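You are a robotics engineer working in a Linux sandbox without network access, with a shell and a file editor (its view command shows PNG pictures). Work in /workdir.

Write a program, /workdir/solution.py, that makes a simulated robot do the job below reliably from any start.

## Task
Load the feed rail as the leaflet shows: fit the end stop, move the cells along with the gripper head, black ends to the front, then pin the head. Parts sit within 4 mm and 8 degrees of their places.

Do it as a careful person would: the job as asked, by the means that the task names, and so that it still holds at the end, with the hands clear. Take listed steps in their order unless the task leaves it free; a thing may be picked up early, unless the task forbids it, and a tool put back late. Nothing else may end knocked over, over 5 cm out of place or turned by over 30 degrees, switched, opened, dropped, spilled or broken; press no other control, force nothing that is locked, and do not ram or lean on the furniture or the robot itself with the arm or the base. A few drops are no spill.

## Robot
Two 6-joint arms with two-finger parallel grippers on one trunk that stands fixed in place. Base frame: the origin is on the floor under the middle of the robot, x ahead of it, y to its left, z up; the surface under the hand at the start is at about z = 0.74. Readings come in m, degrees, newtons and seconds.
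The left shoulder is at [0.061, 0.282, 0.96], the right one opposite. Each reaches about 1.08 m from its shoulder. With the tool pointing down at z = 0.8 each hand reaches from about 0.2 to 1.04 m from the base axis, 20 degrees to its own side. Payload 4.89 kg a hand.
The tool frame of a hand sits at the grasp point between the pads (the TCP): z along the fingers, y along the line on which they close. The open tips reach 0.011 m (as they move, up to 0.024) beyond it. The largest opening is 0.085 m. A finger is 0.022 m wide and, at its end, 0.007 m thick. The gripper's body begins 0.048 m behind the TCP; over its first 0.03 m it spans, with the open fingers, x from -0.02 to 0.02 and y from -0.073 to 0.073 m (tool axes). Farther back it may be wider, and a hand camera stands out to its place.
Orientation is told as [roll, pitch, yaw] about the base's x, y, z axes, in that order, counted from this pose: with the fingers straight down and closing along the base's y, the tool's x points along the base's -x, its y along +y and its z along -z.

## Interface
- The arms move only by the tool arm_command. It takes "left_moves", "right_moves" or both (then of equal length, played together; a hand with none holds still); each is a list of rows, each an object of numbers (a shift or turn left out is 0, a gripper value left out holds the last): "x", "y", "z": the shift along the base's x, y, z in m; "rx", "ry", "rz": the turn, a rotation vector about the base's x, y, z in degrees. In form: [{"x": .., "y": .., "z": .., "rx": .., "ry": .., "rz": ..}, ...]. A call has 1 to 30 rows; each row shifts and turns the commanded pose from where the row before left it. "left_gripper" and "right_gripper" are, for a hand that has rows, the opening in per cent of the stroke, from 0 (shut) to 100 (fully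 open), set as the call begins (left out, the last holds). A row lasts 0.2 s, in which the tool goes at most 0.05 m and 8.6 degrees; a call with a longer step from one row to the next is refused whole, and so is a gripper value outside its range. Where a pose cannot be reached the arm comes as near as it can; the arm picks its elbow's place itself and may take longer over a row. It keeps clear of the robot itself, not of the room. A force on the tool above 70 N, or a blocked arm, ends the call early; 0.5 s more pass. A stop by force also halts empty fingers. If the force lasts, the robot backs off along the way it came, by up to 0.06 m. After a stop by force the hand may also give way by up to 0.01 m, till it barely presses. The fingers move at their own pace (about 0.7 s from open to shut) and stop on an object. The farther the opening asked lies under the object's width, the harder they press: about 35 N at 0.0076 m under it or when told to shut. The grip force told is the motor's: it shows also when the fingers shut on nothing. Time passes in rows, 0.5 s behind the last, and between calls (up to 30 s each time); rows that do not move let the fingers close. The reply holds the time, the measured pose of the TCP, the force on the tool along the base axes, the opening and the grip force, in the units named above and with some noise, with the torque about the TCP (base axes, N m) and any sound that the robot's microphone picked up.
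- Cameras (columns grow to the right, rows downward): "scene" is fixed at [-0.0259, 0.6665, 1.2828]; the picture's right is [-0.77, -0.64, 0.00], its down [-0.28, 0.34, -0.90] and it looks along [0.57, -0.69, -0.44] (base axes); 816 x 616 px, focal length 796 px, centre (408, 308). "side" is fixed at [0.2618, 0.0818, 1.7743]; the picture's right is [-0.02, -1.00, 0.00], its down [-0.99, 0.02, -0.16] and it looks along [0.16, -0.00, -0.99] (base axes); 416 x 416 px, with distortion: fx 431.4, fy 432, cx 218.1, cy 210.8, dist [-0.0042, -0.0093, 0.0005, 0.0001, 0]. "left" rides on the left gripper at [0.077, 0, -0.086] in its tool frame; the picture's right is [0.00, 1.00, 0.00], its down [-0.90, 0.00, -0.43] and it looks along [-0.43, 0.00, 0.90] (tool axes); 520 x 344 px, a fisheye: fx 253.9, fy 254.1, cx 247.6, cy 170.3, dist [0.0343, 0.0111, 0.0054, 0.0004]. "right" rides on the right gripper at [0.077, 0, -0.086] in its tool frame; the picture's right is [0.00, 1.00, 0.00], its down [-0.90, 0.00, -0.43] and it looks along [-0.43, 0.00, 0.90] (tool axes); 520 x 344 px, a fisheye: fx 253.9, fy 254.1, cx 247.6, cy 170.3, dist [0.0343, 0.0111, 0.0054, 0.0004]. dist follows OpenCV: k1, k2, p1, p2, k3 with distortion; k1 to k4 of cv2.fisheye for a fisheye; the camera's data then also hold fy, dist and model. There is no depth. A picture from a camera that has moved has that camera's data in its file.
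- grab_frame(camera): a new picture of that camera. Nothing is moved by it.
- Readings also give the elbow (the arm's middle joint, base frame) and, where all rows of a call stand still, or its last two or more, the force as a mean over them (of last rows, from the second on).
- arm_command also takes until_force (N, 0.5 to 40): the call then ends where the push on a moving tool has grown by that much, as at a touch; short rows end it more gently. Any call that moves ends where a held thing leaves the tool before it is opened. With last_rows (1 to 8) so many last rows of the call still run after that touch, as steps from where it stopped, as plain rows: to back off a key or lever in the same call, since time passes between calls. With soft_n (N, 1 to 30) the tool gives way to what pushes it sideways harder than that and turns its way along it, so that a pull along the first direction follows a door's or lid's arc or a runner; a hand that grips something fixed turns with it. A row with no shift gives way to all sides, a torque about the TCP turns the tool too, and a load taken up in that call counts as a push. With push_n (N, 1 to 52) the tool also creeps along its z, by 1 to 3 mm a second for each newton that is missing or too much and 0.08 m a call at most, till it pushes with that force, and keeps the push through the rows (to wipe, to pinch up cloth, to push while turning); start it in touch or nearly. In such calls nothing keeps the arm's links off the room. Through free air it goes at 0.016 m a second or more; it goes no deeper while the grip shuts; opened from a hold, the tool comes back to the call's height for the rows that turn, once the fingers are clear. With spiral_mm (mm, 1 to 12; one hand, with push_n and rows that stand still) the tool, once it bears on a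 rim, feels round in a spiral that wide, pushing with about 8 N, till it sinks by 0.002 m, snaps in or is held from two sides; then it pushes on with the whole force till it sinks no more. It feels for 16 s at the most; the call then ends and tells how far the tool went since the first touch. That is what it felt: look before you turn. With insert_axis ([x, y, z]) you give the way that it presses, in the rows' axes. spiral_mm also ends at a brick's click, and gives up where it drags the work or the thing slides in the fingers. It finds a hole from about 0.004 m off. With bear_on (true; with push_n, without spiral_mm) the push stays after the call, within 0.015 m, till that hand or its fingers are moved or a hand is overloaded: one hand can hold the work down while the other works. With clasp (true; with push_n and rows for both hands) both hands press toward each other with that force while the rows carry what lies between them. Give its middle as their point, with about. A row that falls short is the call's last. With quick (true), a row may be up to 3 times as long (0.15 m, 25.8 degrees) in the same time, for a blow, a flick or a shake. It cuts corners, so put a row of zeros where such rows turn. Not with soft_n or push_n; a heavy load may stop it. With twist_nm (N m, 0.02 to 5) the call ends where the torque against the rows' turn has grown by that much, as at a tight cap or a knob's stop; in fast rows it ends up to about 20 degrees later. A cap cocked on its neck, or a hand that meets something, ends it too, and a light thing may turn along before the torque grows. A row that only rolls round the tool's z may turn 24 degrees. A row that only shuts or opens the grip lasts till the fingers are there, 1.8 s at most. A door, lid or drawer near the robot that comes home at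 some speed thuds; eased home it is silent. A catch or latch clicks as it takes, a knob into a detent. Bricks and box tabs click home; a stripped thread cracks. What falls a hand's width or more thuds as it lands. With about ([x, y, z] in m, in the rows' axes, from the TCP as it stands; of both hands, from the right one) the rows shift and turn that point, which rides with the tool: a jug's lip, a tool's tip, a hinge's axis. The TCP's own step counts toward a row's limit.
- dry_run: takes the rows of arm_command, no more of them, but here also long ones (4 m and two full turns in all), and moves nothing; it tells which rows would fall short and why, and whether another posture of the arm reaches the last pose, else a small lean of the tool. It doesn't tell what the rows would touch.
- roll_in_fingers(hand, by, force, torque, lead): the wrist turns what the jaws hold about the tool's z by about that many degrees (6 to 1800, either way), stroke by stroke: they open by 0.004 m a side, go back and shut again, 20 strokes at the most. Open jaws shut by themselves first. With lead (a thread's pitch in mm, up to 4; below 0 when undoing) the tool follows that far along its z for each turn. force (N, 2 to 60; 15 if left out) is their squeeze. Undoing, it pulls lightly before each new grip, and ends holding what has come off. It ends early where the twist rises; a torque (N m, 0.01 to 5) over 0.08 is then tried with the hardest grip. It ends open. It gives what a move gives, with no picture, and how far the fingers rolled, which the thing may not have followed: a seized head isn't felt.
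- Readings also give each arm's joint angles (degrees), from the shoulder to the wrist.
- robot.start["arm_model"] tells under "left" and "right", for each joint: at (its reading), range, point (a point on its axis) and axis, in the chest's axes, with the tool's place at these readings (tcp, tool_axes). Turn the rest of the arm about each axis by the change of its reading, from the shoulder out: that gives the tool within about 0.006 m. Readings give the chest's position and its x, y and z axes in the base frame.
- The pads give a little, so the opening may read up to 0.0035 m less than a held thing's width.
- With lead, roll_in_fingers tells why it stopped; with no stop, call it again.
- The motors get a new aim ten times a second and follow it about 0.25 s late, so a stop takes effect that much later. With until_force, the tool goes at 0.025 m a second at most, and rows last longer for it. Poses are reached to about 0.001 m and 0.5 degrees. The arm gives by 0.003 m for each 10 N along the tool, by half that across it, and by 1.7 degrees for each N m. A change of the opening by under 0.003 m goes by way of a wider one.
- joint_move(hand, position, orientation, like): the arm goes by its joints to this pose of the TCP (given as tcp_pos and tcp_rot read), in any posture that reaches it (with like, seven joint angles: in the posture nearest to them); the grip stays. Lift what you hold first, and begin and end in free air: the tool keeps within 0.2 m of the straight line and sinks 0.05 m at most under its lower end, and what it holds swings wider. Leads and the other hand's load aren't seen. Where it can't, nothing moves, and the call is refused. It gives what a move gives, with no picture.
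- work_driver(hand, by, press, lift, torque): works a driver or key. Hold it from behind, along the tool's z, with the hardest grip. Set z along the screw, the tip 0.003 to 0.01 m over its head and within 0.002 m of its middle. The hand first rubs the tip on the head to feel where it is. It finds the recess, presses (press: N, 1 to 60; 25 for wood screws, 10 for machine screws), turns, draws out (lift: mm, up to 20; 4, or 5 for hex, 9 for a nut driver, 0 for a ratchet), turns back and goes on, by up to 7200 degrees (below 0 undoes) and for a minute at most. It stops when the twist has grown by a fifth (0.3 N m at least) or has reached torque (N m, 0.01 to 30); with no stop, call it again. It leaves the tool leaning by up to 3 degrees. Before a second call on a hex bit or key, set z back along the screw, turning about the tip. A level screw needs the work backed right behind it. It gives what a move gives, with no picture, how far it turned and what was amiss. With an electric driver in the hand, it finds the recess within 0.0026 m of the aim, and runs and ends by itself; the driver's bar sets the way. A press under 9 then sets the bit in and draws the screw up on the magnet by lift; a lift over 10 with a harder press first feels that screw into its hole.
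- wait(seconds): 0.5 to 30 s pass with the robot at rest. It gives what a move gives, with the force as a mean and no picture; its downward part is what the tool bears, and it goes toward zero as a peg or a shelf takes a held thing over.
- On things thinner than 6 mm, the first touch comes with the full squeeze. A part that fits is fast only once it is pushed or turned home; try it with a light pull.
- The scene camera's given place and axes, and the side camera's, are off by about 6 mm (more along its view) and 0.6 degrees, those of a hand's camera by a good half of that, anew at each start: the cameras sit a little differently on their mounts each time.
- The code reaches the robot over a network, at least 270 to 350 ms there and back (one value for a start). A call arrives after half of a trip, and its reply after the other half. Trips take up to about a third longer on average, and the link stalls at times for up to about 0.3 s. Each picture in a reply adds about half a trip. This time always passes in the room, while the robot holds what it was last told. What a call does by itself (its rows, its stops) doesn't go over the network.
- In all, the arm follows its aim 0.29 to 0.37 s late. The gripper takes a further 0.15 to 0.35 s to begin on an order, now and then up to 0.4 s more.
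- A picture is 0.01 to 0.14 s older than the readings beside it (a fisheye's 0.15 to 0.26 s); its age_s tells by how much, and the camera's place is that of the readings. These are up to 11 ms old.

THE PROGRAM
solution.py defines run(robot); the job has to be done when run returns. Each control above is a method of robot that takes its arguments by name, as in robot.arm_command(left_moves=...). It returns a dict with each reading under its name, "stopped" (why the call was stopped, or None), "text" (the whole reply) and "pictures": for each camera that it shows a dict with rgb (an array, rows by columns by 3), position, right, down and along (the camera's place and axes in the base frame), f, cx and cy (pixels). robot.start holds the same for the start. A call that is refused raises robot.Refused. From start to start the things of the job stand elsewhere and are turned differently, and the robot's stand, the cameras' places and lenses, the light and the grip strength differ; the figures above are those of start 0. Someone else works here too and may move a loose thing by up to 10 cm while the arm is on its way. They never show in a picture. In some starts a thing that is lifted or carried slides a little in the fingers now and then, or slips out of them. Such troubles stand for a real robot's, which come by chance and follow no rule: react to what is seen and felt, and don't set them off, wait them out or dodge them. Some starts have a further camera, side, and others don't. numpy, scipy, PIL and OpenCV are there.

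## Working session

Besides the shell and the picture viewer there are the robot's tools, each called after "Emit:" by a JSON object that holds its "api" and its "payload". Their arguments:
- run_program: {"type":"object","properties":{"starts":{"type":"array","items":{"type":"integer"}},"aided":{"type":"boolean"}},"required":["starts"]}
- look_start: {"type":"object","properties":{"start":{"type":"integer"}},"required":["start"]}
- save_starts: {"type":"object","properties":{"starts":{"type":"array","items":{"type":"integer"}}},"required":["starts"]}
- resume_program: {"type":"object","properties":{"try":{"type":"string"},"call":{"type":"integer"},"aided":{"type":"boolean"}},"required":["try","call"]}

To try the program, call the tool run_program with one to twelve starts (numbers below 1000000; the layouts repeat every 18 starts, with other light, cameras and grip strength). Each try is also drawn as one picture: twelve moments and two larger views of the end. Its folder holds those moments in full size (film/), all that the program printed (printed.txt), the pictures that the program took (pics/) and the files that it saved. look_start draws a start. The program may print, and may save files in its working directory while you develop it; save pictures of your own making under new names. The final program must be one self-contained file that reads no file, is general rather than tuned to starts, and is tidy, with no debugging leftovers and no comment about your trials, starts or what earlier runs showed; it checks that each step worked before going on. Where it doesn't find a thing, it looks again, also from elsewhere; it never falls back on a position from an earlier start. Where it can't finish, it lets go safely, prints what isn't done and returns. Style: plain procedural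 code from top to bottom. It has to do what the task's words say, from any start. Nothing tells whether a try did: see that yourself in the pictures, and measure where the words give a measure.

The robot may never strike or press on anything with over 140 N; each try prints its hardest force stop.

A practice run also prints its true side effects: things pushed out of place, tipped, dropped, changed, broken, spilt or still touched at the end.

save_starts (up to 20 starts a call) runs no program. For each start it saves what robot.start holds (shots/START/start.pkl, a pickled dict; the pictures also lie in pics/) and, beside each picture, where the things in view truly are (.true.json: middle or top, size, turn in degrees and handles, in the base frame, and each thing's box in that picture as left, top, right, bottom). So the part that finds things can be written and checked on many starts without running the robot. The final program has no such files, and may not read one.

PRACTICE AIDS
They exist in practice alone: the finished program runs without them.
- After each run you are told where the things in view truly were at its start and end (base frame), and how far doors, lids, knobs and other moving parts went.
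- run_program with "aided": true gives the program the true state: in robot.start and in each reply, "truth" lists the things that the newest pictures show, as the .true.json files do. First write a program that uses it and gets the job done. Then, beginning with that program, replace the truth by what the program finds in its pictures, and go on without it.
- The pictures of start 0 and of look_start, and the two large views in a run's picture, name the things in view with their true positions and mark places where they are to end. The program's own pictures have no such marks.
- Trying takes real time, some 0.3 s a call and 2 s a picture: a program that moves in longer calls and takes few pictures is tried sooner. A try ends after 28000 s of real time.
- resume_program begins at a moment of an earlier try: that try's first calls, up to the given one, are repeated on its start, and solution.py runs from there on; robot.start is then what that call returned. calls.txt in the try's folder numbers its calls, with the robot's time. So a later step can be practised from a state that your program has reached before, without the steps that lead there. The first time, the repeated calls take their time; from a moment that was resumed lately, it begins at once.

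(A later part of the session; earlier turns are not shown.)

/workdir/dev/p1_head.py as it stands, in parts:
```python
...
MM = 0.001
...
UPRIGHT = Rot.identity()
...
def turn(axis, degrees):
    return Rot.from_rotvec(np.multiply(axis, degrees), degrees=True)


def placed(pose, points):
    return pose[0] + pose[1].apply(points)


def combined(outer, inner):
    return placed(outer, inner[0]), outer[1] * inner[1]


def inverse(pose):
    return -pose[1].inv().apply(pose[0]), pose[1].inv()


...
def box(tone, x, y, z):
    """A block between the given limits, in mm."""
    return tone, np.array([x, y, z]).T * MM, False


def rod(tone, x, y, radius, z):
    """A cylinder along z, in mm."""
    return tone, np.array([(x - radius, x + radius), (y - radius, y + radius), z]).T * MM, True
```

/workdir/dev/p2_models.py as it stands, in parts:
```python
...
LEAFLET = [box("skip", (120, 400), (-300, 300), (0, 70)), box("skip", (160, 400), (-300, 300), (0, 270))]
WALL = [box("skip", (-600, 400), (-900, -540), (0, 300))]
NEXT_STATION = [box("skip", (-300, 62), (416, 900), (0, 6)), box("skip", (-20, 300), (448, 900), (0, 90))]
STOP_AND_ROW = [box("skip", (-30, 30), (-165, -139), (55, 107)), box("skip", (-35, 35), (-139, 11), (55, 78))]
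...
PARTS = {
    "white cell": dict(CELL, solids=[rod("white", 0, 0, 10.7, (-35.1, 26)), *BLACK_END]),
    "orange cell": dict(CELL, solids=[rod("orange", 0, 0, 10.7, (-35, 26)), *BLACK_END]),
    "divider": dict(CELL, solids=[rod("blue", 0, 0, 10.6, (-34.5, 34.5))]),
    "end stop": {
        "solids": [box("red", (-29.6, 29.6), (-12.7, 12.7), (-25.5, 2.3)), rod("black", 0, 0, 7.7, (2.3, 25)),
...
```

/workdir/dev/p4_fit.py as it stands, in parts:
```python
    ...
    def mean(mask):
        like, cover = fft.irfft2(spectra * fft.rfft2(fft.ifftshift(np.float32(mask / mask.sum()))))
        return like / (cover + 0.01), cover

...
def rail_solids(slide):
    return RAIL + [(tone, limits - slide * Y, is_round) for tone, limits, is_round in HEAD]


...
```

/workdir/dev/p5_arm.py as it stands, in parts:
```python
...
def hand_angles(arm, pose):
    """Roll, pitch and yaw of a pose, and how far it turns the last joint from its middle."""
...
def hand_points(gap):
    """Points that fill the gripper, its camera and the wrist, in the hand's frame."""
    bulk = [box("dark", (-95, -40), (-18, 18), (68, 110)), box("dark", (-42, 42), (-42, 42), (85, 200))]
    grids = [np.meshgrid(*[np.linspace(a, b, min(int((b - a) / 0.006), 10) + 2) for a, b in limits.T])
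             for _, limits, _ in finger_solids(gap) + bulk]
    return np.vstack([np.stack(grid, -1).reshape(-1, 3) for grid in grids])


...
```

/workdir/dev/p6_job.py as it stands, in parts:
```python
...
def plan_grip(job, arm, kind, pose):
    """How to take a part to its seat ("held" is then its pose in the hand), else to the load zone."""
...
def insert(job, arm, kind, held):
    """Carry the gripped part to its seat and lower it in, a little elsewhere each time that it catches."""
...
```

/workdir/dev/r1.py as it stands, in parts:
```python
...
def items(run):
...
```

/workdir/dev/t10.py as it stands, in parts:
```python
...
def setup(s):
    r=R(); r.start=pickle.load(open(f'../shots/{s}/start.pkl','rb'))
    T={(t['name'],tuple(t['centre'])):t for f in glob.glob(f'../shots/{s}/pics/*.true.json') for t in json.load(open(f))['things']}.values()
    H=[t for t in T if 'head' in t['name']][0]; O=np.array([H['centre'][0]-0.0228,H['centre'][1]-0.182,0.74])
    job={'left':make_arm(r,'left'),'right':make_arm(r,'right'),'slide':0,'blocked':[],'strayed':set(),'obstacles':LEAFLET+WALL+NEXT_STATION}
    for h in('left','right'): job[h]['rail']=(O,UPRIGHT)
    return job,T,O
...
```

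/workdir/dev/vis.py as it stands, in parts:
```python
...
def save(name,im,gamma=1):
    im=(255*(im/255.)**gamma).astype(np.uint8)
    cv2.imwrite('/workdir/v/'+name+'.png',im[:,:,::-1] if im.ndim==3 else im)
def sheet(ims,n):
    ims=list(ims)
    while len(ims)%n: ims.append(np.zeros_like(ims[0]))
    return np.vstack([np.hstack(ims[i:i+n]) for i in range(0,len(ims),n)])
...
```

Emit:
{"api": "run_program", "payload": {"starts": [48,49,50,51,52,53,54,55,56,57,58,59], "aided": false}}

```text
start 48: the program ran to its end; ended at 614 s after 252 calls; force stops 0; side effects: none; picture: runs/020_start48/film.png
truly, at the start (base frame, m): trial cell middle [0.337, 0.064, 0.756], turned -75.0 degrees; trial cell middle [0.37, -0.058, 0.756], turned -75.0 degrees; trial cell middle [0.392, -0.139, 0.756], turned -75.0 degrees; round lot divider middle [0.348, 0.023, 0.756], turned -75.0 degrees; trial cell middle [0.326, 0.104, 0.756], turned -75.0 degrees; trial cell middle [0.359, -0.017, 0.756], turned -75.0 degrees; trial cell middle [0.381, -0.099, 0.756], turned -75.0 degrees; end stop middle [0.396, -0.232, 0.766], turned -179.0 degrees; lock pin middle [0.307, -0.229, 0.773], turned -125.0 degrees; sliding gripper head middle [0.555, 0.082, 0.828], slid to 0.0 (shut 0.0, open 0.149); leaflet middle [0.777, -0.048, 0.873], turned -87.0 degrees; pin block middle [0.307, -0.229, 0.759], turned -125.0 degrees
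truly, at the end (base frame, m): trial cell middle [0.533, -0.229, 0.807], turned -90.0 degrees; trial cell middle [0.532, -0.208, 0.807], turned 90.0 degrees; trial cell middle [0.533, -0.187, 0.807], turned 90.0 degrees; round lot divider middle [0.533, -0.165, 0.807], turned -90.0 degrees; trial cell middle [0.533, -0.144, 0.807], turned -90.0 degrees; trial cell middle [0.533, -0.101, 0.807], turned 90.0 degrees; trial cell middle [0.533, -0.122, 0.807], turned 90.0 degrees; end stop middle [0.532, -0.253, 0.822], turned 90.0 degrees; lock pin middle [0.609, -0.065, 0.827], turned -125.0 degrees; pin block middle [0.307, -0.228, 0.759], turned -126.0 degrees
truly, parts that move: sliding gripper head slides from 0 (shut) to 149 (open) mm: 0 at the start, 0 to 149.2 on the way, 149.2 at the end
The rail is loaded and the head is pinned.

start 49: the program ran to its end; ended at 617 s after 251 calls; force stops 0; side effects: none; picture: runs/020_start49/film.png
truly, at the start (base frame, m): trial cell middle [0.387, 0.149, 0.756], turned -85.0 degrees; trial cell middle [0.399, 0.023, 0.756], turned -85.0 degrees; trial cell middle [0.407, -0.06, 0.756], turned -85.0 degrees; round lot divider middle [0.391, 0.107, 0.756], turned -85.0 degrees; trial cell middle [0.383, 0.191, 0.756], turned -85.0 degrees; trial cell middle [0.395, 0.065, 0.756], turned -85.0 degrees; trial cell middle [0.403, -0.018, 0.756], turned -85.0 degrees; end stop middle [0.395, -0.176, 0.766], turned -111.0 degrees; lock pin middle [0.428, -0.268, 0.773], turned -58.0 degrees; sliding gripper head middle [0.555, 0.182, 0.828], slid to 0.0 (shut 0.0, open 0.149); pin block middle [0.428, -0.268, 0.759], turned -58.0 degrees; grooved cell tray middle [0.395, 0.065, 0.744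], turned -85.0 degrees; leaflet middle [0.77, 0.02, 0.873], turned -85.0 degrees
truly, at the end (base frame, m): trial cell middle [0.533, -0.108, 0.807], turned -90.0 degrees; trial cell middle [0.534, -0.129, 0.807], turned 90.0 degrees; trial cell middle [0.532, -0.086, 0.807], turned 90.0 degrees; round lot divider middle [0.533, -0.065, 0.807], turned -90.0 degrees; trial cell middle [0.533, -0.044, 0.807], turned -90.0 degrees; trial cell middle [0.532, -0.022, 0.807], turned -90.0 degrees; trial cell middle [0.532, -0.001, 0.807], turned -90.0 degrees; end stop middle [0.533, -0.153, 0.822], turned -90.0 degrees; lock pin middle [0.61, 0.035, 0.827], turned -55.0 degrees; pin block middle [0.428, -0.268, 0.759], turned -58.0 degrees
truly, parts that move: sliding gripper head slides from 0 (shut) to 149 (open) mm: 0 at the start, 0 to 149.2 on the way, 149.2 at the end
The rail is loaded and the head is pinned.

start 50: the program ran to its end; ended at 872 s after 337 calls; force stops 0; side effects: none; picture: runs/020_start50/film.png
truly, at the start (base frame, m): trial cell middle [0.359, 0.221, 0.756], turned -97.0 degrees; trial cell middle [0.344, 0.096, 0.756], turned -97.0 degrees; trial cell middle [0.334, 0.012, 0.756], turned -97.0 degrees; round lot divider middle [0.354, 0.179, 0.756], turned -97.0 degrees; trial cell middle [0.364, 0.263, 0.756], turned -97.0 degrees; trial cell middle [0.349, 0.138, 0.756], turned -97.0 degrees; trial cell middle [0.339, 0.054, 0.756], turned -97.0 degrees; end stop middle [0.343, -0.096, 0.766], turned -94.0 degrees; lock pin middle [0.482, -0.257, 0.773], turned -53.0 degrees; leaflet middle [0.769, 0.031, 0.873], turned -87.0 degrees; sliding gripper head middle [0.505, 0.182, 0.828], slid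 to 0.0 (shut 0.0, open 0.149); pin block middle [0.482, -0.257, 0.759], turned -53.0 degrees
truly, at the end (base frame, m): trial cell middle [0.482, -0.129, 0.807], turned -90.0 degrees; trial cell middle [0.483, -0.085, 0.807], turned -90.0 degrees; trial cell middle [0.482, -0.106, 0.807], turned -90.0 degrees; round lot divider middle [0.483, -0.064, 0.807], turned -90.0 degrees; trial cell middle [0.483, -0.021, 0.807], turned 90.0 degrees; trial cell middle [0.482, 0.0, 0.807], turned 90.0 degrees; trial cell middle [0.483, -0.043, 0.807], turned -90.0 degrees; end stop middle [0.482, -0.153, 0.822], turned -90.0 degrees; lock pin middle [0.458, -0.135, 0.827], turned -154.0 degrees; pin block middle [0.482, -0.257, 0.759], turned -53.0 degrees
truly, parts that move: sliding gripper head slides from 0 (shut) to 149 (open) mm: 0 at the start, 0 to 149.2 on the way, 149.2 at the end
Not finished: the pin could not be put through the head. Still to be fitted: lock pin.

start 51: the program ran to its end; ended at 625 s after 260 calls; force stops 0; side effects: none; picture: runs/020_start51/film.png
truly, at the start (base frame, m): trial cell middle [0.406, 0.163, 0.756], turned -108.0 degrees; trial cell middle [0.367, 0.043, 0.756], turned -108.0 degrees; trial cell middle [0.341, -0.037, 0.756], turned -108.0 degrees; round lot divider middle [0.393, 0.123, 0.756], turned -108.0 degrees; trial cell middle [0.419, 0.203, 0.756], turned -108.0 degrees; trial cell middle [0.38, 0.083, 0.756], turned -108.0 degrees; trial cell middle [0.354, 0.003, 0.756], turned -108.0 degrees; end stop middle [0.374, -0.163, 0.766], turned -108.0 degrees; lock pin middle [0.331, -0.249, 0.773], turned -123.0 degrees; sliding gripper head middle [0.555, 0.132, 0.828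], slid to 0.0 (shut 0.0, open 0.149); leaflet middle [0.775, -0.064, 0.873], turned -100.0 degrees; pin block middle [0.331, -0.249, 0.759], turned -123.0 degrees
truly, at the end (base frame, m): trial cell middle [0.531, -0.158, 0.807], turned -90.0 degrees; trial cell middle [0.532, -0.136, 0.807], turned -90.0 degrees; trial cell middle [0.533, -0.179, 0.807], turned -90.0 degrees; round lot divider middle [0.533, -0.115, 0.807], turned -90.0 degrees; trial cell middle [0.533, -0.05, 0.807], turned -90.0 degrees; trial cell middle [0.531, -0.072, 0.807], turned -90.0 degrees; trial cell middle [0.531, -0.094, 0.807], turned -90.0 degrees; end stop middle [0.532, -0.203, 0.822], turned -90.0 degrees; lock pin middle [0.61, -0.015, 0.827], turned -131.0 degrees; pin block middle [0.331, -0.249, 0.759], turned -123.0 degrees
truly, parts that move: sliding gripper head slides from 0 (shut) to 149 (open) mm: 0 at the start, 0 to 149.2 on the way, 149.1 at the end
The rail is loaded and the head is pinned.

start 52: the program ran to its end; ended at 655 s after 280 calls; force stops 0; side effects: none; picture: runs/020_start52/film.png
truly, at the start (base frame, m): trial cell middle [0.64, 0.159, 0.756], turned -105.0 degrees; trial cell middle [0.607, 0.037, 0.756], turned -105.0 degrees; trial cell middle [0.585, -0.044, 0.756], turned -105.0 degrees; round lot divider middle [0.629, 0.118, 0.756], turned -105.0 degrees; trial cell middle [0.651, 0.199, 0.756], turned -105.0 degrees; trial cell middle [0.618, 0.078, 0.756], turned -105.0 degrees; trial cell middle [0.596, -0.003, 0.756], turned -105.0 degrees; end stop middle [0.628, -0.168, 0.766], turned -80.0 degrees; lock pin middle [0.749, -0.285, 0.773], turned -60.0 degrees; grooved cell tray middle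 [0.618, 0.078, 0.744], turned -105.0 degrees; sliding gripper head middle [0.805, 0.182, 0.828], slid to 0.0 (shut 0.0, open 0.149); pin block middle [0.749, -0.285, 0.759], turned -60.0 degrees
truly, at the end (base frame, m): trial cell middle [0.783, -0.129, 0.807], turned -90.0 degrees; trial cell middle [0.783, -0.087, 0.807], turned -90.0 degrees; trial cell middle [0.783, -0.108, 0.807], turned -90.0 degrees; round lot divider middle [0.783, -0.065, 0.807], turned -90.0 degrees; trial cell middle [0.783, -0.044, 0.807], turned -90.0 degrees; trial cell middle [0.783, -0.001, 0.807], turned 90.0 degrees; trial cell middle [0.783, -0.022, 0.807], turned 90.0 degrees; end stop middle [0.782, -0.153, 0.822], turned -90.0 degrees; lock pin middle [0.86, 0.035, 0.827], turned -56.0 degrees
truly, parts that move: sliding gripper head slides from 0 (shut) to 149 (open) mm: 0 at the start, 0 to 149.2 on the way, 148.8 at the end
The rail is loaded and the head is pinned.

start 53: the program ran to its end; ended at 628 s after 254 calls; force stops 0; side effects: none; picture: runs/020_start53/film.png
truly, at the start (base frame, m): trial cell middle [0.389, 0.142, 0.756], turned -84.0 degrees; trial cell middle [0.402, 0.017, 0.756], turned -84.0 degrees; trial cell middle [0.411, -0.067, 0.756], turned -84.0 degrees; round lot divider middle [0.393, 0.1, 0.756], turned -84.0 degrees; trial cell middle [0.384, 0.184, 0.756], turned -84.0 degrees; trial cell middle [0.398, 0.059, 0.756], turned -84.0 degrees; trial cell middle [0.406, -0.025, 0.756], turned -84.0 degrees; end stop middle [0.515, -0.233, 0.766], turned -114.0 degrees; lock pin middle [0.386, -0.193, 0.773], turned -100.0 degrees; sliding gripper head middle [0.605, 0.182, 0.828], slid to 0.0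 (shut 0.0, open 0.149); pin block middle [0.386, -0.193, 0.759], turned -100.0 degrees; leaflet middle [0.881, -0.063, 0.873], turned -91.0 degrees
truly, at the end (base frame, m): trial cell middle [0.582, -0.108, 0.807], turned -90.0 degrees; trial cell middle [0.583, -0.086, 0.807], turned -90.0 degrees; trial cell middle [0.583, -0.129, 0.807], turned -90.0 degrees; round lot divider middle [0.583, -0.065, 0.807], turned 90.0 degrees; trial cell middle [0.583, -0.044, 0.807], turned 90.0 degrees; trial cell middle [0.583, -0.022, 0.807], turned -90.0 degrees; trial cell middle [0.582, 0.0, 0.807], turned -90.0 degrees; end stop middle [0.582, -0.153, 0.822], turned -91.0 degrees; lock pin middle [0.661, 0.035, 0.827], turned -107.0 degrees; pin block middle [0.386, -0.193, 0.759], turned -100.0 degrees
truly, parts that move: sliding gripper head slides from 0 (shut) to 149 (open) mm: 0 at the start, 0 to 149.2 on the way, 148.8 at the end
The rail is loaded and the head is pinned.

start 54: the program ran to its end; ended at 648 s after 252 calls; force stops 0; side effects: none; picture: runs/020_start54/film.png
truly, at the start (base frame, m): trial cell middle [0.35, 0.178, 0.756], turned -80.0 degrees; trial cell middle [0.371, 0.054, 0.756], turned -80.0 degrees; trial cell middle [0.385, -0.029, 0.756], turned -80.0 degrees; round lot divider middle [0.357, 0.137, 0.756], turned -80.0 degrees; trial cell middle [0.343, 0.22, 0.756], turned -80.0 degrees; trial cell middle [0.364, 0.096, 0.756], turned -80.0 degrees; trial cell middle [0.378, 0.013, 0.756], turned -80.0 degrees; end stop middle [0.377, -0.122, 0.766], turned -74.0 degrees; lock pin middle [0.351, -0.213, 0.773], turned -57.0 degrees; sliding gripper head middle [0.555, 0.182, 0.828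], slid to 0.0 (shut 0.0, open 0.149); pin block middle [0.351, -0.213, 0.759], turned -57.0 degrees; grooved cell tray middle [0.364, 0.096, 0.744], turned -80.0 degrees; leaflet middle [0.789, 0.026, 0.873], turned -78.0 degrees
truly, at the end (base frame, m): trial cell middle [0.533, -0.108, 0.807], turned -90.0 degrees; trial cell middle [0.533, -0.129, 0.807], turned 90.0 degrees; trial cell middle [0.532, -0.087, 0.807], turned 90.0 degrees; round lot divider middle [0.533, -0.065, 0.807], turned -90.0 degrees; trial cell middle [0.533, -0.044, 0.807], turned -90.0 degrees; trial cell middle [0.533, -0.001, 0.807], turned 90.0 degrees; trial cell middle [0.532, -0.022, 0.807], turned 90.0 degrees; end stop middle [0.532, -0.153, 0.822], turned -90.0 degrees; lock pin middle [0.61, 0.034, 0.827], turned -56.0 degrees; pin block middle [0.351, -0.213, 0.759], turned -57.0 degrees
truly, parts that move: sliding gripper head slides from 0 (shut) to 149 (open) mm: 0 at the start, 0 to 149.2 on the way, 149.2 at the end
The rail is loaded and the head is pinned.

start 55: the program ran to its end; ended at 594 s after 254 calls; force stops 0; side effects: none; picture: runs/020_start55/film.png
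truly, at the start (base frame, m): trial cell middle [0.425, 0.141, 0.756], turned -97.0 degrees; trial cell middle [0.41, 0.015, 0.756], turned -97.0 degrees; trial cell middle [0.401, -0.068, 0.756], turned -97.0 degrees; round lot divider middle [0.42, 0.099, 0.756], turned -97.0 degrees; trial cell middle [0.43, 0.182, 0.756], turned -97.0 degrees; trial cell middle [0.415, 0.057, 0.756], turned -97.0 degrees; trial cell middle [0.406, -0.026, 0.756], turned -97.0 degrees; end stop middle [0.443, -0.149, 0.766], turned -93.0 degrees; lock pin middle [0.441, -0.207, 0.773], turned -109.0 degrees; sliding gripper head middle [0.605, 0.182, 0.828], slid to 0.0 (shut 0.0, open 0.149); pin block middle [0.441, -0.207, 0.759], turned -109.0 degrees; grooved cell tray middle [0.415, 0.057, 0.744], turned -97.0 degrees; leaflet middle [0.861, 0.025, 0.873], turned -94.0 degrees
truly, at the end (base frame, m): trial cell middle [0.583, -0.107, 0.807], turned -89.0 degrees; trial cell middle [0.583, -0.086, 0.807], turned -90.0 degrees; trial cell middle [0.582, -0.129, 0.807], turned -90.0 degrees; round lot divider middle [0.583, -0.064, 0.807], turned 90.0 degrees; trial cell middle [0.582, -0.043, 0.807], turned 90.0 degrees; trial cell middle [0.583, -0.021, 0.807], turned -90.0 degrees; trial cell middle [0.582, 0.0, 0.807], turned -90.0 degrees; end stop middle [0.582, -0.153, 0.822], turned -90.0 degrees; lock pin middle [0.661, 0.035, 0.827], turned -107.0 degrees; pin block middle [0.441, -0.206, 0.759], turned -109.0 degrees
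truly, parts that move: sliding gripper head slides from 0 (shut) to 149 (open) mm: 0 at the start, 0 to 149.2 on the way, 148.8 at the end
The rail is loaded and the head is pinned.

start 56: the program ran to its end; ended at 659 s after 270 calls; force stops 0; side effects: none; picture: runs/020_start56/film.png
truly, at the start (base frame, m): trial cell middle [0.346, 0.212, 0.756], turned -90.0 degrees; trial cell middle [0.347, 0.086, 0.756], turned -90.0 degrees; trial cell middle [0.347, 0.002, 0.756], turned -90.0 degrees; round lot divider middle [0.346, 0.17, 0.756], turned -90.0 degrees; trial cell middle [0.346, 0.254, 0.756], turned -90.0 degrees; trial cell middle [0.346, 0.128, 0.756], turned -90.0 degrees; trial cell middle [0.347, 0.044, 0.756], turned -90.0 degrees; end stop middle [0.303, -0.08, 0.766], turned -74.0 degrees; lock pin middle [0.402, -0.237, 0.766], turned -24.0 degrees; sliding gripper head middle [0.505, 0.182, 0.828], slid to 0.0 (shut 0.0, open 0.149); leaflet middle [0.726, 0.06, 0.873], turned -91.0 degrees; pin block middle [0.349, -0.208, 0.759], turned -90.0 degrees; grooved cell tray middle [0.346, 0.128, 0.744], turned -90.0 degrees
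truly, at the end (base frame, m): trial cell middle [0.483, -0.129, 0.807], turned -90.0 degrees; trial cell middle [0.483, -0.087, 0.807], turned -90.0 degrees; trial cell middle [0.483, -0.108, 0.807], turned -90.0 degrees; round lot divider middle [0.483, -0.065, 0.807], turned -90.0 degrees; trial cell middle [0.483, -0.023, 0.807], turned 90.0 degrees; trial cell middle [0.483, -0.002, 0.807], turned 90.0 degrees; trial cell middle [0.483, -0.044, 0.807], turned -90.0 degrees; end stop middle [0.482, -0.153, 0.822], turned -91.0 degrees; lock pin middle [0.559, 0.034, 0.827], turned -31.0 degrees; pin block middle [0.349, -0.208, 0.759], turned -90.0 degrees
truly, parts that move: sliding gripper head slides from 0 (shut) to 149 (open) mm: 0 at the start, 0 to 149.2 on the way, 149.2 at the end
The rail is loaded and the head is pinned.

start 57: the program ran to its end; ended at 612 s after 254 calls; force stops 0; side effects: none; picture: runs/020_start57/film.png
truly, at the start (base frame, m): trial cell middle [0.341, 0.167, 0.756], turned -104.0 degrees; trial cell middle [0.311, 0.045, 0.756], turned -104.0 degrees; trial cell middle [0.291, -0.037, 0.756], turned -104.0 degrees; round lot divider middle [0.331, 0.126, 0.756], turned -104.0 degrees; trial cell middle [0.351, 0.208, 0.756], turned -104.0 degrees; trial cell middle [0.321, 0.086, 0.756], turned -104.0 degrees; trial cell middle [0.301, 0.004, 0.756], turned -104.0 degrees; end stop middle [0.37, -0.134, 0.766], turned -81.0 degrees; lock pin middle [0.367, -0.23, 0.773], turned -116.0 degrees; sliding gripper head middle [0.505, 0.182, 0.828], slid to 0.0 (shut 0.0, open 0.149); pin block middle [0.367, -0.23, 0.759], turned -116.0 degrees; leaflet middle [0.705, 0.122, 0.873],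 turned -81.0 degrees; grooved cell tray middle [0.321, 0.086, 0.744], turned -104.0 degrees
truly, at the end (base frame, m): trial cell middle [0.483, -0.107, 0.807], turned -90.0 degrees; trial cell middle [0.482, -0.086, 0.807], turned -90.0 degrees; trial cell middle [0.481, -0.129, 0.807], turned -90.0 degrees; round lot divider middle [0.483, -0.065, 0.807], turned -90.0 degrees; trial cell middle [0.482, -0.043, 0.807], turned 90.0 degrees; trial cell middle [0.483, 0.0, 0.807], turned 90.0 degrees; trial cell middle [0.482, -0.022, 0.807], turned 90.0 degrees; end stop middle [0.483, -0.153, 0.822], turned -90.0 degrees; lock pin middle [0.56, 0.034, 0.827], turned -118.0 degrees; pin block middle [0.367, -0.23, 0.759], turned -116.0 degrees
truly, parts that move: sliding gripper head slides from 0 (shut) to 149 (open) mm: 0 at the start, 0 to 149.2 on the way, 149.2 at the end
The rail is loaded and the head is pinned.

start 58: the program ran to its end; ended at 624 s after 250 calls; force stops 0; side effects: none; picture: runs/020_start58/film.png
truly, at the start (base frame, m): trial cell middle [0.406, 0.168, 0.756], turned -89.0 degrees; trial cell middle [0.407, 0.042, 0.756], turned -89.0 degrees; trial cell middle [0.408, -0.042, 0.756], turned -89.0 degrees; round lot divider middle [0.406, 0.126, 0.756], turned -89.0 degrees; trial cell middle [0.405, 0.21, 0.756], turned -89.0 degrees; trial cell middle [0.407, 0.084, 0.756], turned -89.0 degrees; trial cell middle [0.408, 0.0, 0.756], turned -89.0 degrees; end stop middle [0.557, -0.241, 0.766], turned -80.0 degrees; lock pin middle [0.443, -0.218, 0.773], turned -118.0 degrees; sliding gripper head middle [0.605, 0.182, 0.828], slid to 0.0 (shut 0.0, open 0.149); pin block middle [0.443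, -0.218, 0.759], turned -118.0 degrees; leaflet middle [0.837, -0.084, 0.873], turned -82.0 degrees; grooved cell tray middle [0.407, 0.084, 0.744], turned -89.0 degrees
truly, at the end (base frame, m): trial cell middle [0.583, -0.108, 0.807], turned -90.0 degrees; trial cell middle [0.583, -0.086, 0.807], turned -90.0 degrees; trial cell middle [0.583, -0.129, 0.807], turned -90.0 degrees; round lot divider middle [0.583, -0.065, 0.807], turned -90.0 degrees; trial cell middle [0.583, -0.043, 0.807], turned 90.0 degrees; trial cell middle [0.581, 0.0, 0.807], turned 90.0 degrees; trial cell middle [0.582, -0.022, 0.807], turned 90.0 degrees; end stop middle [0.582, -0.153, 0.822], turned -90.0 degrees; lock pin middle [0.659, 0.035, 0.827], turned -119.0 degrees; pin block middle [0.443, -0.218, 0.759], turned -118.0 degrees
truly, parts that move: sliding gripper head slides from 0 (shut) to 149 (open) mm: 0 at the start, 0 to 149.2 on the way, 149.2 at the end
The rail is loaded and the head is pinned.

start 59: the program ran to its end; ended at 640 s after 260 calls; force stops 0; side effects: none; picture: runs/020_start59/film.png
truly, at the start (base frame, m): trial cell middle [0.373, 0.145, 0.756], turned -85.0 degrees; trial cell middle [0.384, 0.019, 0.756], turned -85.0 degrees; trial cell middle [0.391, -0.064, 0.756], turned -85.0 degrees; round lot divider middle [0.376, 0.103, 0.756], turned -85.0 degrees; trial cell middle [0.369, 0.187, 0.756], turned -85.0 degrees; trial cell middle [0.38, 0.061, 0.756], turned -85.0 degrees; trial cell middle [0.387, -0.023, 0.756], turned -85.0 degrees; end stop middle [0.401, -0.134, 0.766], turned -96.0 degrees; lock pin middle [0.321, -0.205, 0.766], turned 164.0 degrees; sliding gripper head middle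 [0.555, 0.132, 0.828], slid to 0.0 (shut 0.0, open 0.149); leaflet middle [0.749, -0.14, 0.873], turned -92.0 degrees; pin block middle [0.399, -0.258, 0.759], turned -90.0 degrees
truly, at the end (base frame, m): trial cell middle [0.531, -0.179, 0.807], turned -90.0 degrees; trial cell middle [0.533, -0.158, 0.807], turned 90.0 degrees; trial cell middle [0.533, -0.136, 0.807], turned 90.0 degrees; round lot divider middle [0.533, -0.115, 0.807], turned -90.0 degrees; trial cell middle [0.533, -0.094, 0.807], turned -90.0 degrees; trial cell middle [0.533, -0.073, 0.807], turned -90.0 degrees; trial cell middle [0.533, -0.051, 0.807], turned -90.0 degrees; end stop middle [0.533, -0.203, 0.822], turned -90.0 degrees; lock pin middle [0.61, -0.015, 0.827], turned 150.0 degrees; pin block middle [0.399, -0.258, 0.759], turned -90.0 degrees
truly, parts that move: sliding gripper head slides from 0 (shut) to 149 (open) mm: 0 at the start, 0 to 149.2 on the way, 149.1 at the end
The rail is loaded and the head is pinned.
```

View /workdir/runs/020_start50/film.png

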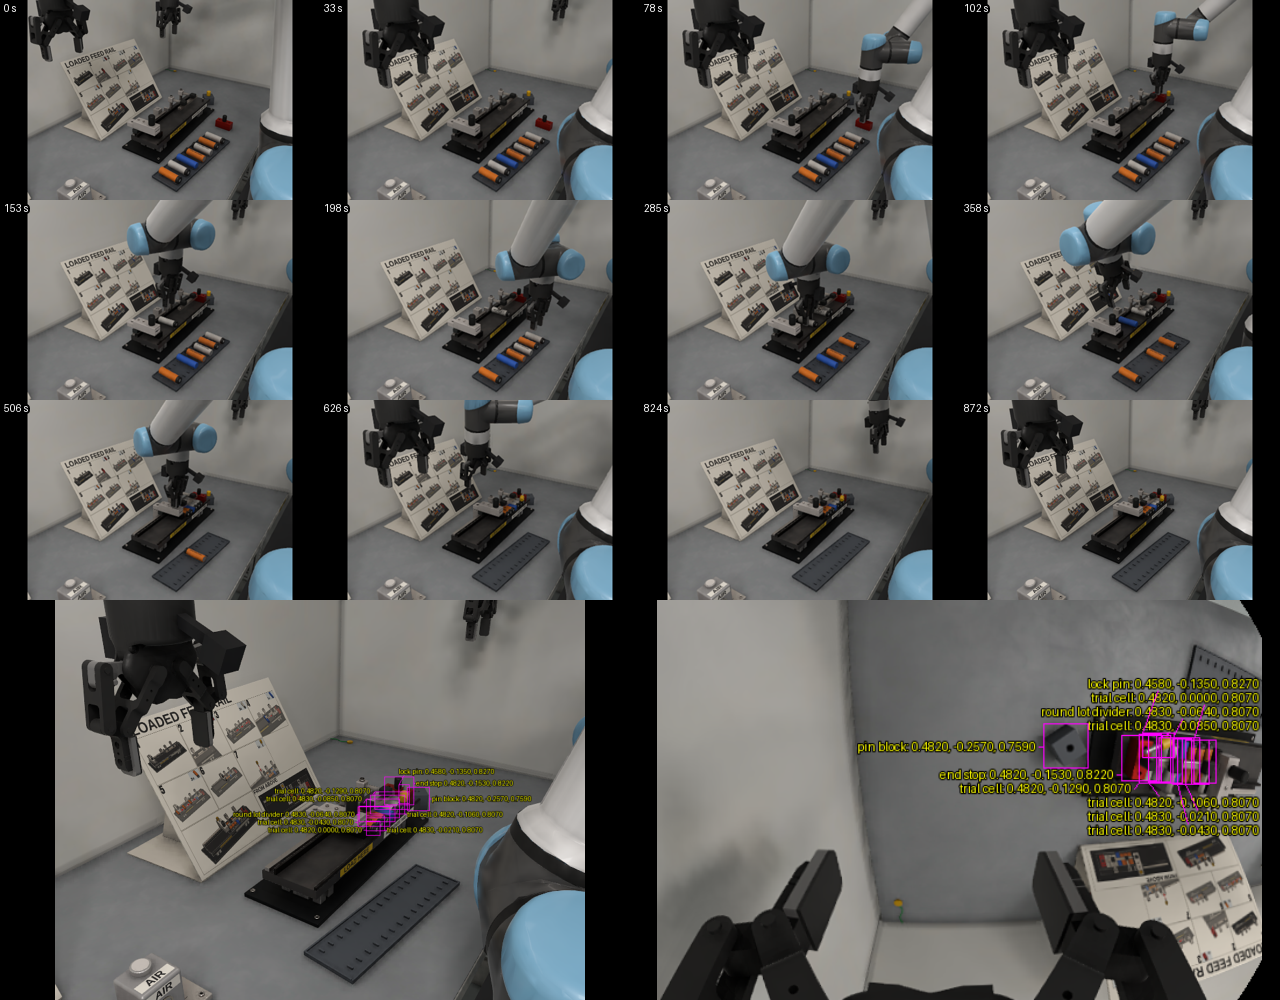

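```bash
cd /workdir/runs/020_start50; ls; ls pics | tail -8; ls pics | wc -l; sed -n 232,300p calls.txt | cut -c1-200
```

```text
calls.txt
film
film.png
pics
printed.txt
solution.py
379_left.json
379_left.png
381_left.json
381_left.png
383_left.json
383_left.png
385_left.json
385_left.png
226
232 569.9 s arm_command
233 571.7 s arm_command
234 578.9 s arm_command
235 581.4 s arm_command
236 583.2 s arm_command
237 585.2 s arm_command
238 585.6 s grab_frame
239 590.3 s arm_command
240 593.5 s arm_command
241 593.8 s grab_frame
242 598.0 s arm_command
243 598.4 s grab_frame
244 601.1 s arm_command
245 601.5 s grab_frame
246 606.9 s arm_command
247 610.8 s arm_command
248 612.4 s arm_command
249 616.1 s arm_command
250 619.0 s arm_command
251 619.4 s grab_frame
252 622.5 s arm_command
253 622.9 s grab_frame
254 626.1 s arm_command
255 626.5 s grab_frame
256 629.2 s arm_command
257 629.6 s grab_frame
258 632.4 s arm_command
259 632.7 s grab_frame
260 635.2 s arm_command
261 635.6 s grab_frame
262 640.7 s arm_command
263 641.1 s grab_frame
264 643.9 s arm_command
265 644.2 s grab_frame
266 653.3 s arm_command
267 653.6 s grab_frame
268 660.3 s arm_command
269 660.6 s grab_frame
270 663.4 s arm_command
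271 663.8 s grab_frame
272 672.1 s arm_command
273 672.4 s grab_frame
274 676.7 s arm_command
275 677.0 s grab_frame
276 679.8 s arm_command
277 680.1 s grab_frame
278 690.5 s arm_command
279 690.9 s grab_frame
280 696.6 s arm_command
281 697.0 s grab_frame
282 699.7 s arm_command
283 700.0 s grab_frame
284 709.0 s arm_command
285 709.3 s grab_frame
286 714.9 s arm_command
287 715.2 s grab_frame
288 718.0 s arm_command
289 718.3 s grab_frame
290 728.3 s arm_command
291 728.6 s grab_frame
292 735.4 s arm_command
293 735.8 s grab_frame
294 740.5 s arm_command
295 740.9 s grab_frame
296 743.7 s arm_command
297 744.0 s grab_frame
298 752.5 s arm_command
299 756.1 s arm_command
300 756.5 s grab_frame
```

```bash
cd /workdir/runs/020_start50; ls pics/*.png | tail -48 | tr '\n' ' '; cat pics/385_left.json | head -40 | tr -d '\n ' | cut -c1-600; cd /workdir/dev; cat > q4.py <<'E'
from util import *
import sys
fs=sorted(glob.glob(f'../runs/{sys.argv[1]}/pics/*.png'))
ims=[]
for k in map(int,sys.argv[3:]):
    f=fs[k]; im=cv2.imread(f)[::-1,::-1,::-1].copy(); cv2.putText(im,f.split('/')[-1],(4,14),0,0.5,(0,255,0),1); ims.append(im)
save('a',sheet(ims,int(sys.argv[2])))
E
python q4.py 020_start50 3 -44 -43 -42 -41 -40 -39 -36 -35 -34
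```

```text
pics/272_left.png pics/280_left.png pics/284_right.png pics/286_right.png pics/288_right.png pics/294_right.png pics/296_right.png pics/299_right.png pics/301_right.png pics/303_right.png pics/305_right.png pics/307_right.png pics/309_right.png pics/311_right.png pics/314_right.png pics/316_right.png pics/318_right.png pics/320_right.png pics/322_right.png pics/324_right.png pics/327_right.png pics/329_right.png pics/331_right.png pics/333_right.png pics/335_right.png pics/337_right.png pics/340_right.png pics/342_right.png pics/344_right.png pics/347_left.png pics/349_left.png pics/351_left.png pics/353_left.png pics/356_left.png pics/358_left.png pics/360_left.png pics/362_left.png pics/364_left.png pics/366_left.png pics/368_left.png pics/370_left.png pics/373_left.png pics/375_left.png pics/377_left.png pics/379_left.png pics/381_left.png pics/383_left.png pics/385_left.png {"position":[0.3912,-0.13,0.9749],"right":[0.001,1.0,0.0014],"down":[0.9026,-0.0014,0.4306],"along":[0.4306,0.0009,-0.9026],"f":253.9,"cx":247.6,"cy":170.3,"fy":254.1,"dist":[0.0343,0.0111,0.0054,0.0004],"model":"fisheye","age_s":0.211}
```

View /workdir/v/a.png

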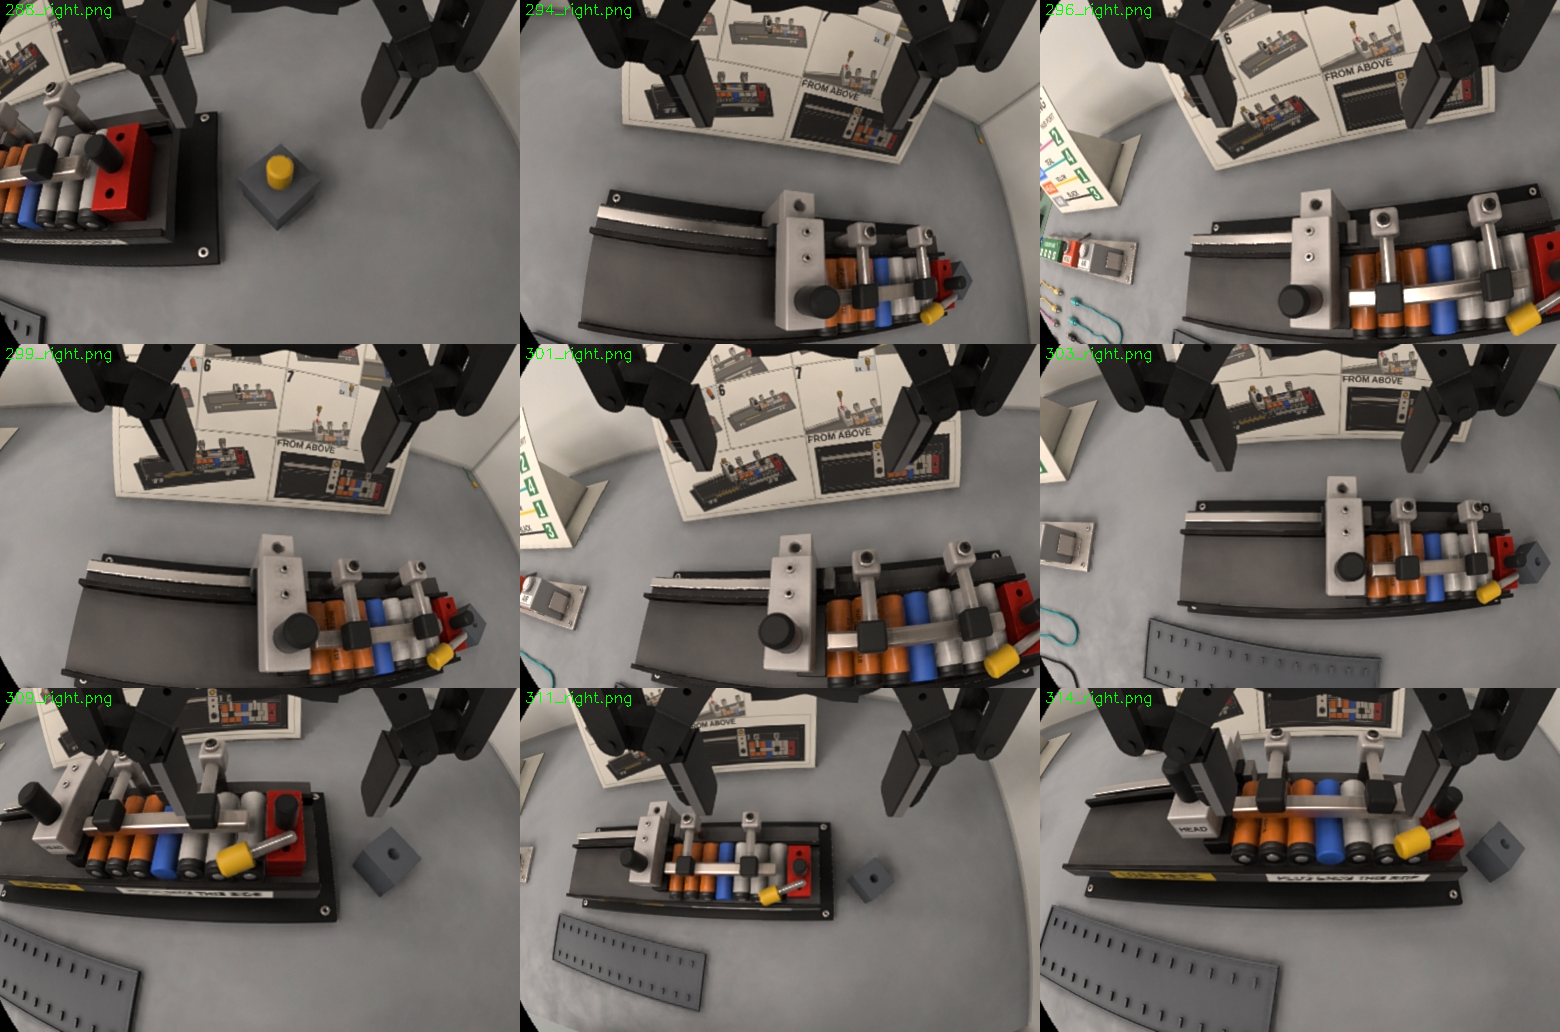

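```bash
cd /workdir/dev; export OMP_NUM_THREADS=1; grep -n "held thing left" -A0 ../runs/*/log.txt | sed 's/stopped in row.*measured one//' | cut -c1-150; cat > t13.py <<'E'
from t10 import *
REAL=[box("s",(-30,30),(-165,-139),(55,84.3)),rod("s",0,-152.3,7.7,(84,107)),box("s",(-35,35),(-139,11),(55,77.5))]
def pts(solids):
    out=[]
    for _,l,r in solids:
        g=np.stack(np.meshgrid(*[np.linspace(a,b,7) for a,b in l.T]),-1).reshape(-1,3)
        if r: c=l.mean(0)[:2]; R_=np.ptp(l[:,0])/2; d=g[:,:2]-c; g[:,:2]=c+d*np.minimum(1,R_/(np.linalg.norm(d,axis=1,keepdims=True)+1e-9))
        out.append(g)
    return np.vstack(out)
def clearance(job,arm,kind,pose):
    plan=plan_grip(job,arm,kind,pose)
    if not plan or 'held' not in plan: return None
    held=plan['held']; paths=[]
    class Stop(Exception): pass
    def fake(a,poses,**k): paths.append(poses); raise Stop
    g=globals(); G=insert.__globals__; old=G['move'],G['hand_pose']; G['move']=fake; G['hand_pose']=lambda a:a['aim']; arm['aim']=plan['grip']
    try: insert(job,arm,kind,held)
    except Stop: pass
    G['move'],G['hand_pose']=old
    P=np.vstack([placed(held,pts(PARTS[kind]['solids'])),hand_points(PARTS[kind]['width']*MM)])
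    obs=rail_solids(job['slide'])+(REAL if kind!='end stop' else []); best=(9,)
    for a,b in zip(paths[0],paths[0][1:]):
        s,e=(np.r_[p[0],hand_angles(arm,p)[0]] for p in (a,b))
        for v in np.linspace(s,e,60):
            Q=placed(combined(inverse(arm['rail']),(v[:3],Rot.from_euler('xyz',v[3:],degrees=True))),P); Q=Q[Q[:,2]<0.16]
            if not len(Q): continue
            for i,(_,l,_) in enumerate(obs):
                d=np.maximum(l[0]-Q,Q-l[1]).max(1).min()
                if d<best[0]: best=(d,np.round(l.mean(0)/MM).astype(int).tolist())
    return (round(float(best[0])/MM,1),*best[1:])
if __name__=='__main__':
  for s in range(18):
    job,T,O=setup(s); out=[]
    for t in T:
        c=np.array(t['centre'])
        if t['name']=='end stop': job['slide']=0; job['obstacles']=LEAFLET+WALL+NEXT_STATION; out.append(('stop',clearance(job,job['right'],'end stop',(c,turn(Z,t['yaw']+90)))))
        if t['name']=='lock pin': job['slide']=0.149; job['obstacles']=LEAFLET+WALL+NEXT_STATION+STOP_AND_ROW; out.append(('pin',clearance(job,job['right'],'lock pin',(c,UPRIGHT))))
    job['slide']=0; job['obstacles']=LEAFLET+WALL+NEXT_STATION+STOP_AND_ROW
    C=sorted({tuple(t['centre']):t for t in T if 'trial cell' in t['name']}.values(),key=lambda t:t['centre'][1])
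    out.append(('cell',min(clearance(job,job['left'],'white cell',(np.array(t['centre']),turn(Z,t['yaw']+90+a)*turn(Y,-90))) for t in (C[0],C[-1]) for a in (0,180))))
    print(s,sorted(dict(out).items()),flush=True)
E
python t13.py
```

```text
../runs/012_start18/log.txt:127:!! 539.3  ['heard: thud'] ([448.1, -62.4, 943.0], [0, 0, 0])
--
../runs/012_start22/log.txt:127:!! 535.2  ['heard: thud'] ([521.3, -51.2, 942.7], [0, 0, 0])
--
../runs/012_start25/log.txt:8:!! 70.4  [] ([453.1, -118.9, 908.0], [0, 0, 24])
--
../runs/012_start31/log.txt:8:!! 71.2  ['heard: thud'] ([488.3, -151.9, 908.9], [0, 0, 0])
--
../runs/016_start0/log.txt:13:!! 92.0  [] ([538.2, -151.6, 896.8], [10, 9, 0])
--
../runs/016_start0/log.txt:64:!! 341.3  ['heard: thud'] ([525.6, 107.8, 938.9], [0, 0, 20])
--
../runs/016_start0/log.txt:83:!! 445.4  [] ([595.3, 68.5, 915.6], [0, 45, 180])
--
../runs/016_start1/log.txt:10:!! 78.8  [] ([449.6, -148.2, 876.7], [0, 0, -2])
--
../runs/016_start6/log.txt:19:!! 120.4  ['heard: thud'] ([483.7, -199.4, 876.2], [0, 0, 0])
--
../runs/016_start9/log.txt:38:!! 229.9  [] ([506.7, 86.5, 917.9], [0, -37, 8])
--
../runs/017_start13/log.txt:69:!! 342.4  ['heard: thud'] ([523.7, 83.6, 861.3], [0, 0, 0])
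--
../runs/018_start14/log.txt:224:!! 961.7  [] ([479.9, -103.2, 900.7], [-1, 0, 2])
--
../runs/018_start9/log.txt:11:!! 80.2  [] ([422.1, -145.9, 874.7], [0, 0, 15])
0 [('cell', (21.6, [39, 16, 61])), ('pin', (10.8, [21, 35, 91])), ('stop', (11.6, [0, -59, 85]))]
1 [('cell', (21.6, [39, 16, 61])), ('pin', (10.8, [21, 35, 91])), ('stop', (11.6, [0, -59, 85]))]
2 [('cell', (21.6, [39, 16, 61])), ('pin', (10.8, [21, 35, 91])), ('stop', (11.6, [0, -59, 85]))]
3 [('cell', (21.6, [39, 16, 61])), ('pin', (10.8, [21, 35, 91])), ('stop', (11.6, [0, -59, 85]))]
4 [('cell', (21.6, [39, 16, 61])), ('pin', (10.8, [21, 35, 91])), ('stop', (11.6, [0, -59, 85]))]
5 [('cell', (21.6, [39, 16, 61])), ('pin', (10.8, [21, 35, 91])), ('stop', (11.6, [0, -59, 85]))]
6 [('cell', (21.6, [39, 16, 61])), ('pin', (10.8, [21, 35, 91])), ('stop', (11.6, [0, -59, 85]))]
7 [('cell', (21.6, [39, 16, 61])), ('pin', (10.8, [21, 35, 91])), ('stop', (11.6, [0, -59, 85]))]
8 [('cell', (21.6, [39, 16, 61])), ('pin', (10.8, [21, 35, 91])), ('stop', (11.6, [0, -59, 85]))]
9 [('cell', (21.6, [39, 16, 61])), ('pin', (10.8, [21, 35, 91])), ('stop', (11.6, [0, -59, 85]))]
10 [('cell', (21.6, [39, 16, 61])), ('pin', (10.8, [21, 35, 91])), ('stop', (11.6, [0, -59, 85]))]
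11 [('cell', (21.6, [39, 16, 61])), ('pin', (10.8, [21, 35, 91])), ('stop', (11.6, [0, -59, 85]))]
12 [('cell', (21.6, [39, 16, 61])), ('pin', (10.8, [21, 35, 91])), ('stop', (11.6, [0, -59, 85]))]
13 [('cell', (21.6, [39, 16, 61])), ('pin', (10.8, [21, 35, 91])), ('stop', (11.6, [0, -59, 85]))]
14 [('cell', (21.6, [39, 16, 61])), ('pin', (-10.1, [0, 35, 121])), ('stop', (11.6, [0, -59, 85]))]
15 [('cell', (21.6, [39, 16, 61])), ('pin', (10.8, [21, 35, 91])), ('stop', (11.6, [0, -59, 85]))]
16 [('cell', (21.6, [39, 16, 61])), ('pin', (7.5, [21, 35, 91])), ('stop', (11.6, [0, -59, 85]))]
17 [('cell', (21.6, [39, 16, 61])), ('pin', (10.8, [21, 35, 91])), ('stop', (11.6, [0, -59, 85]))]
```

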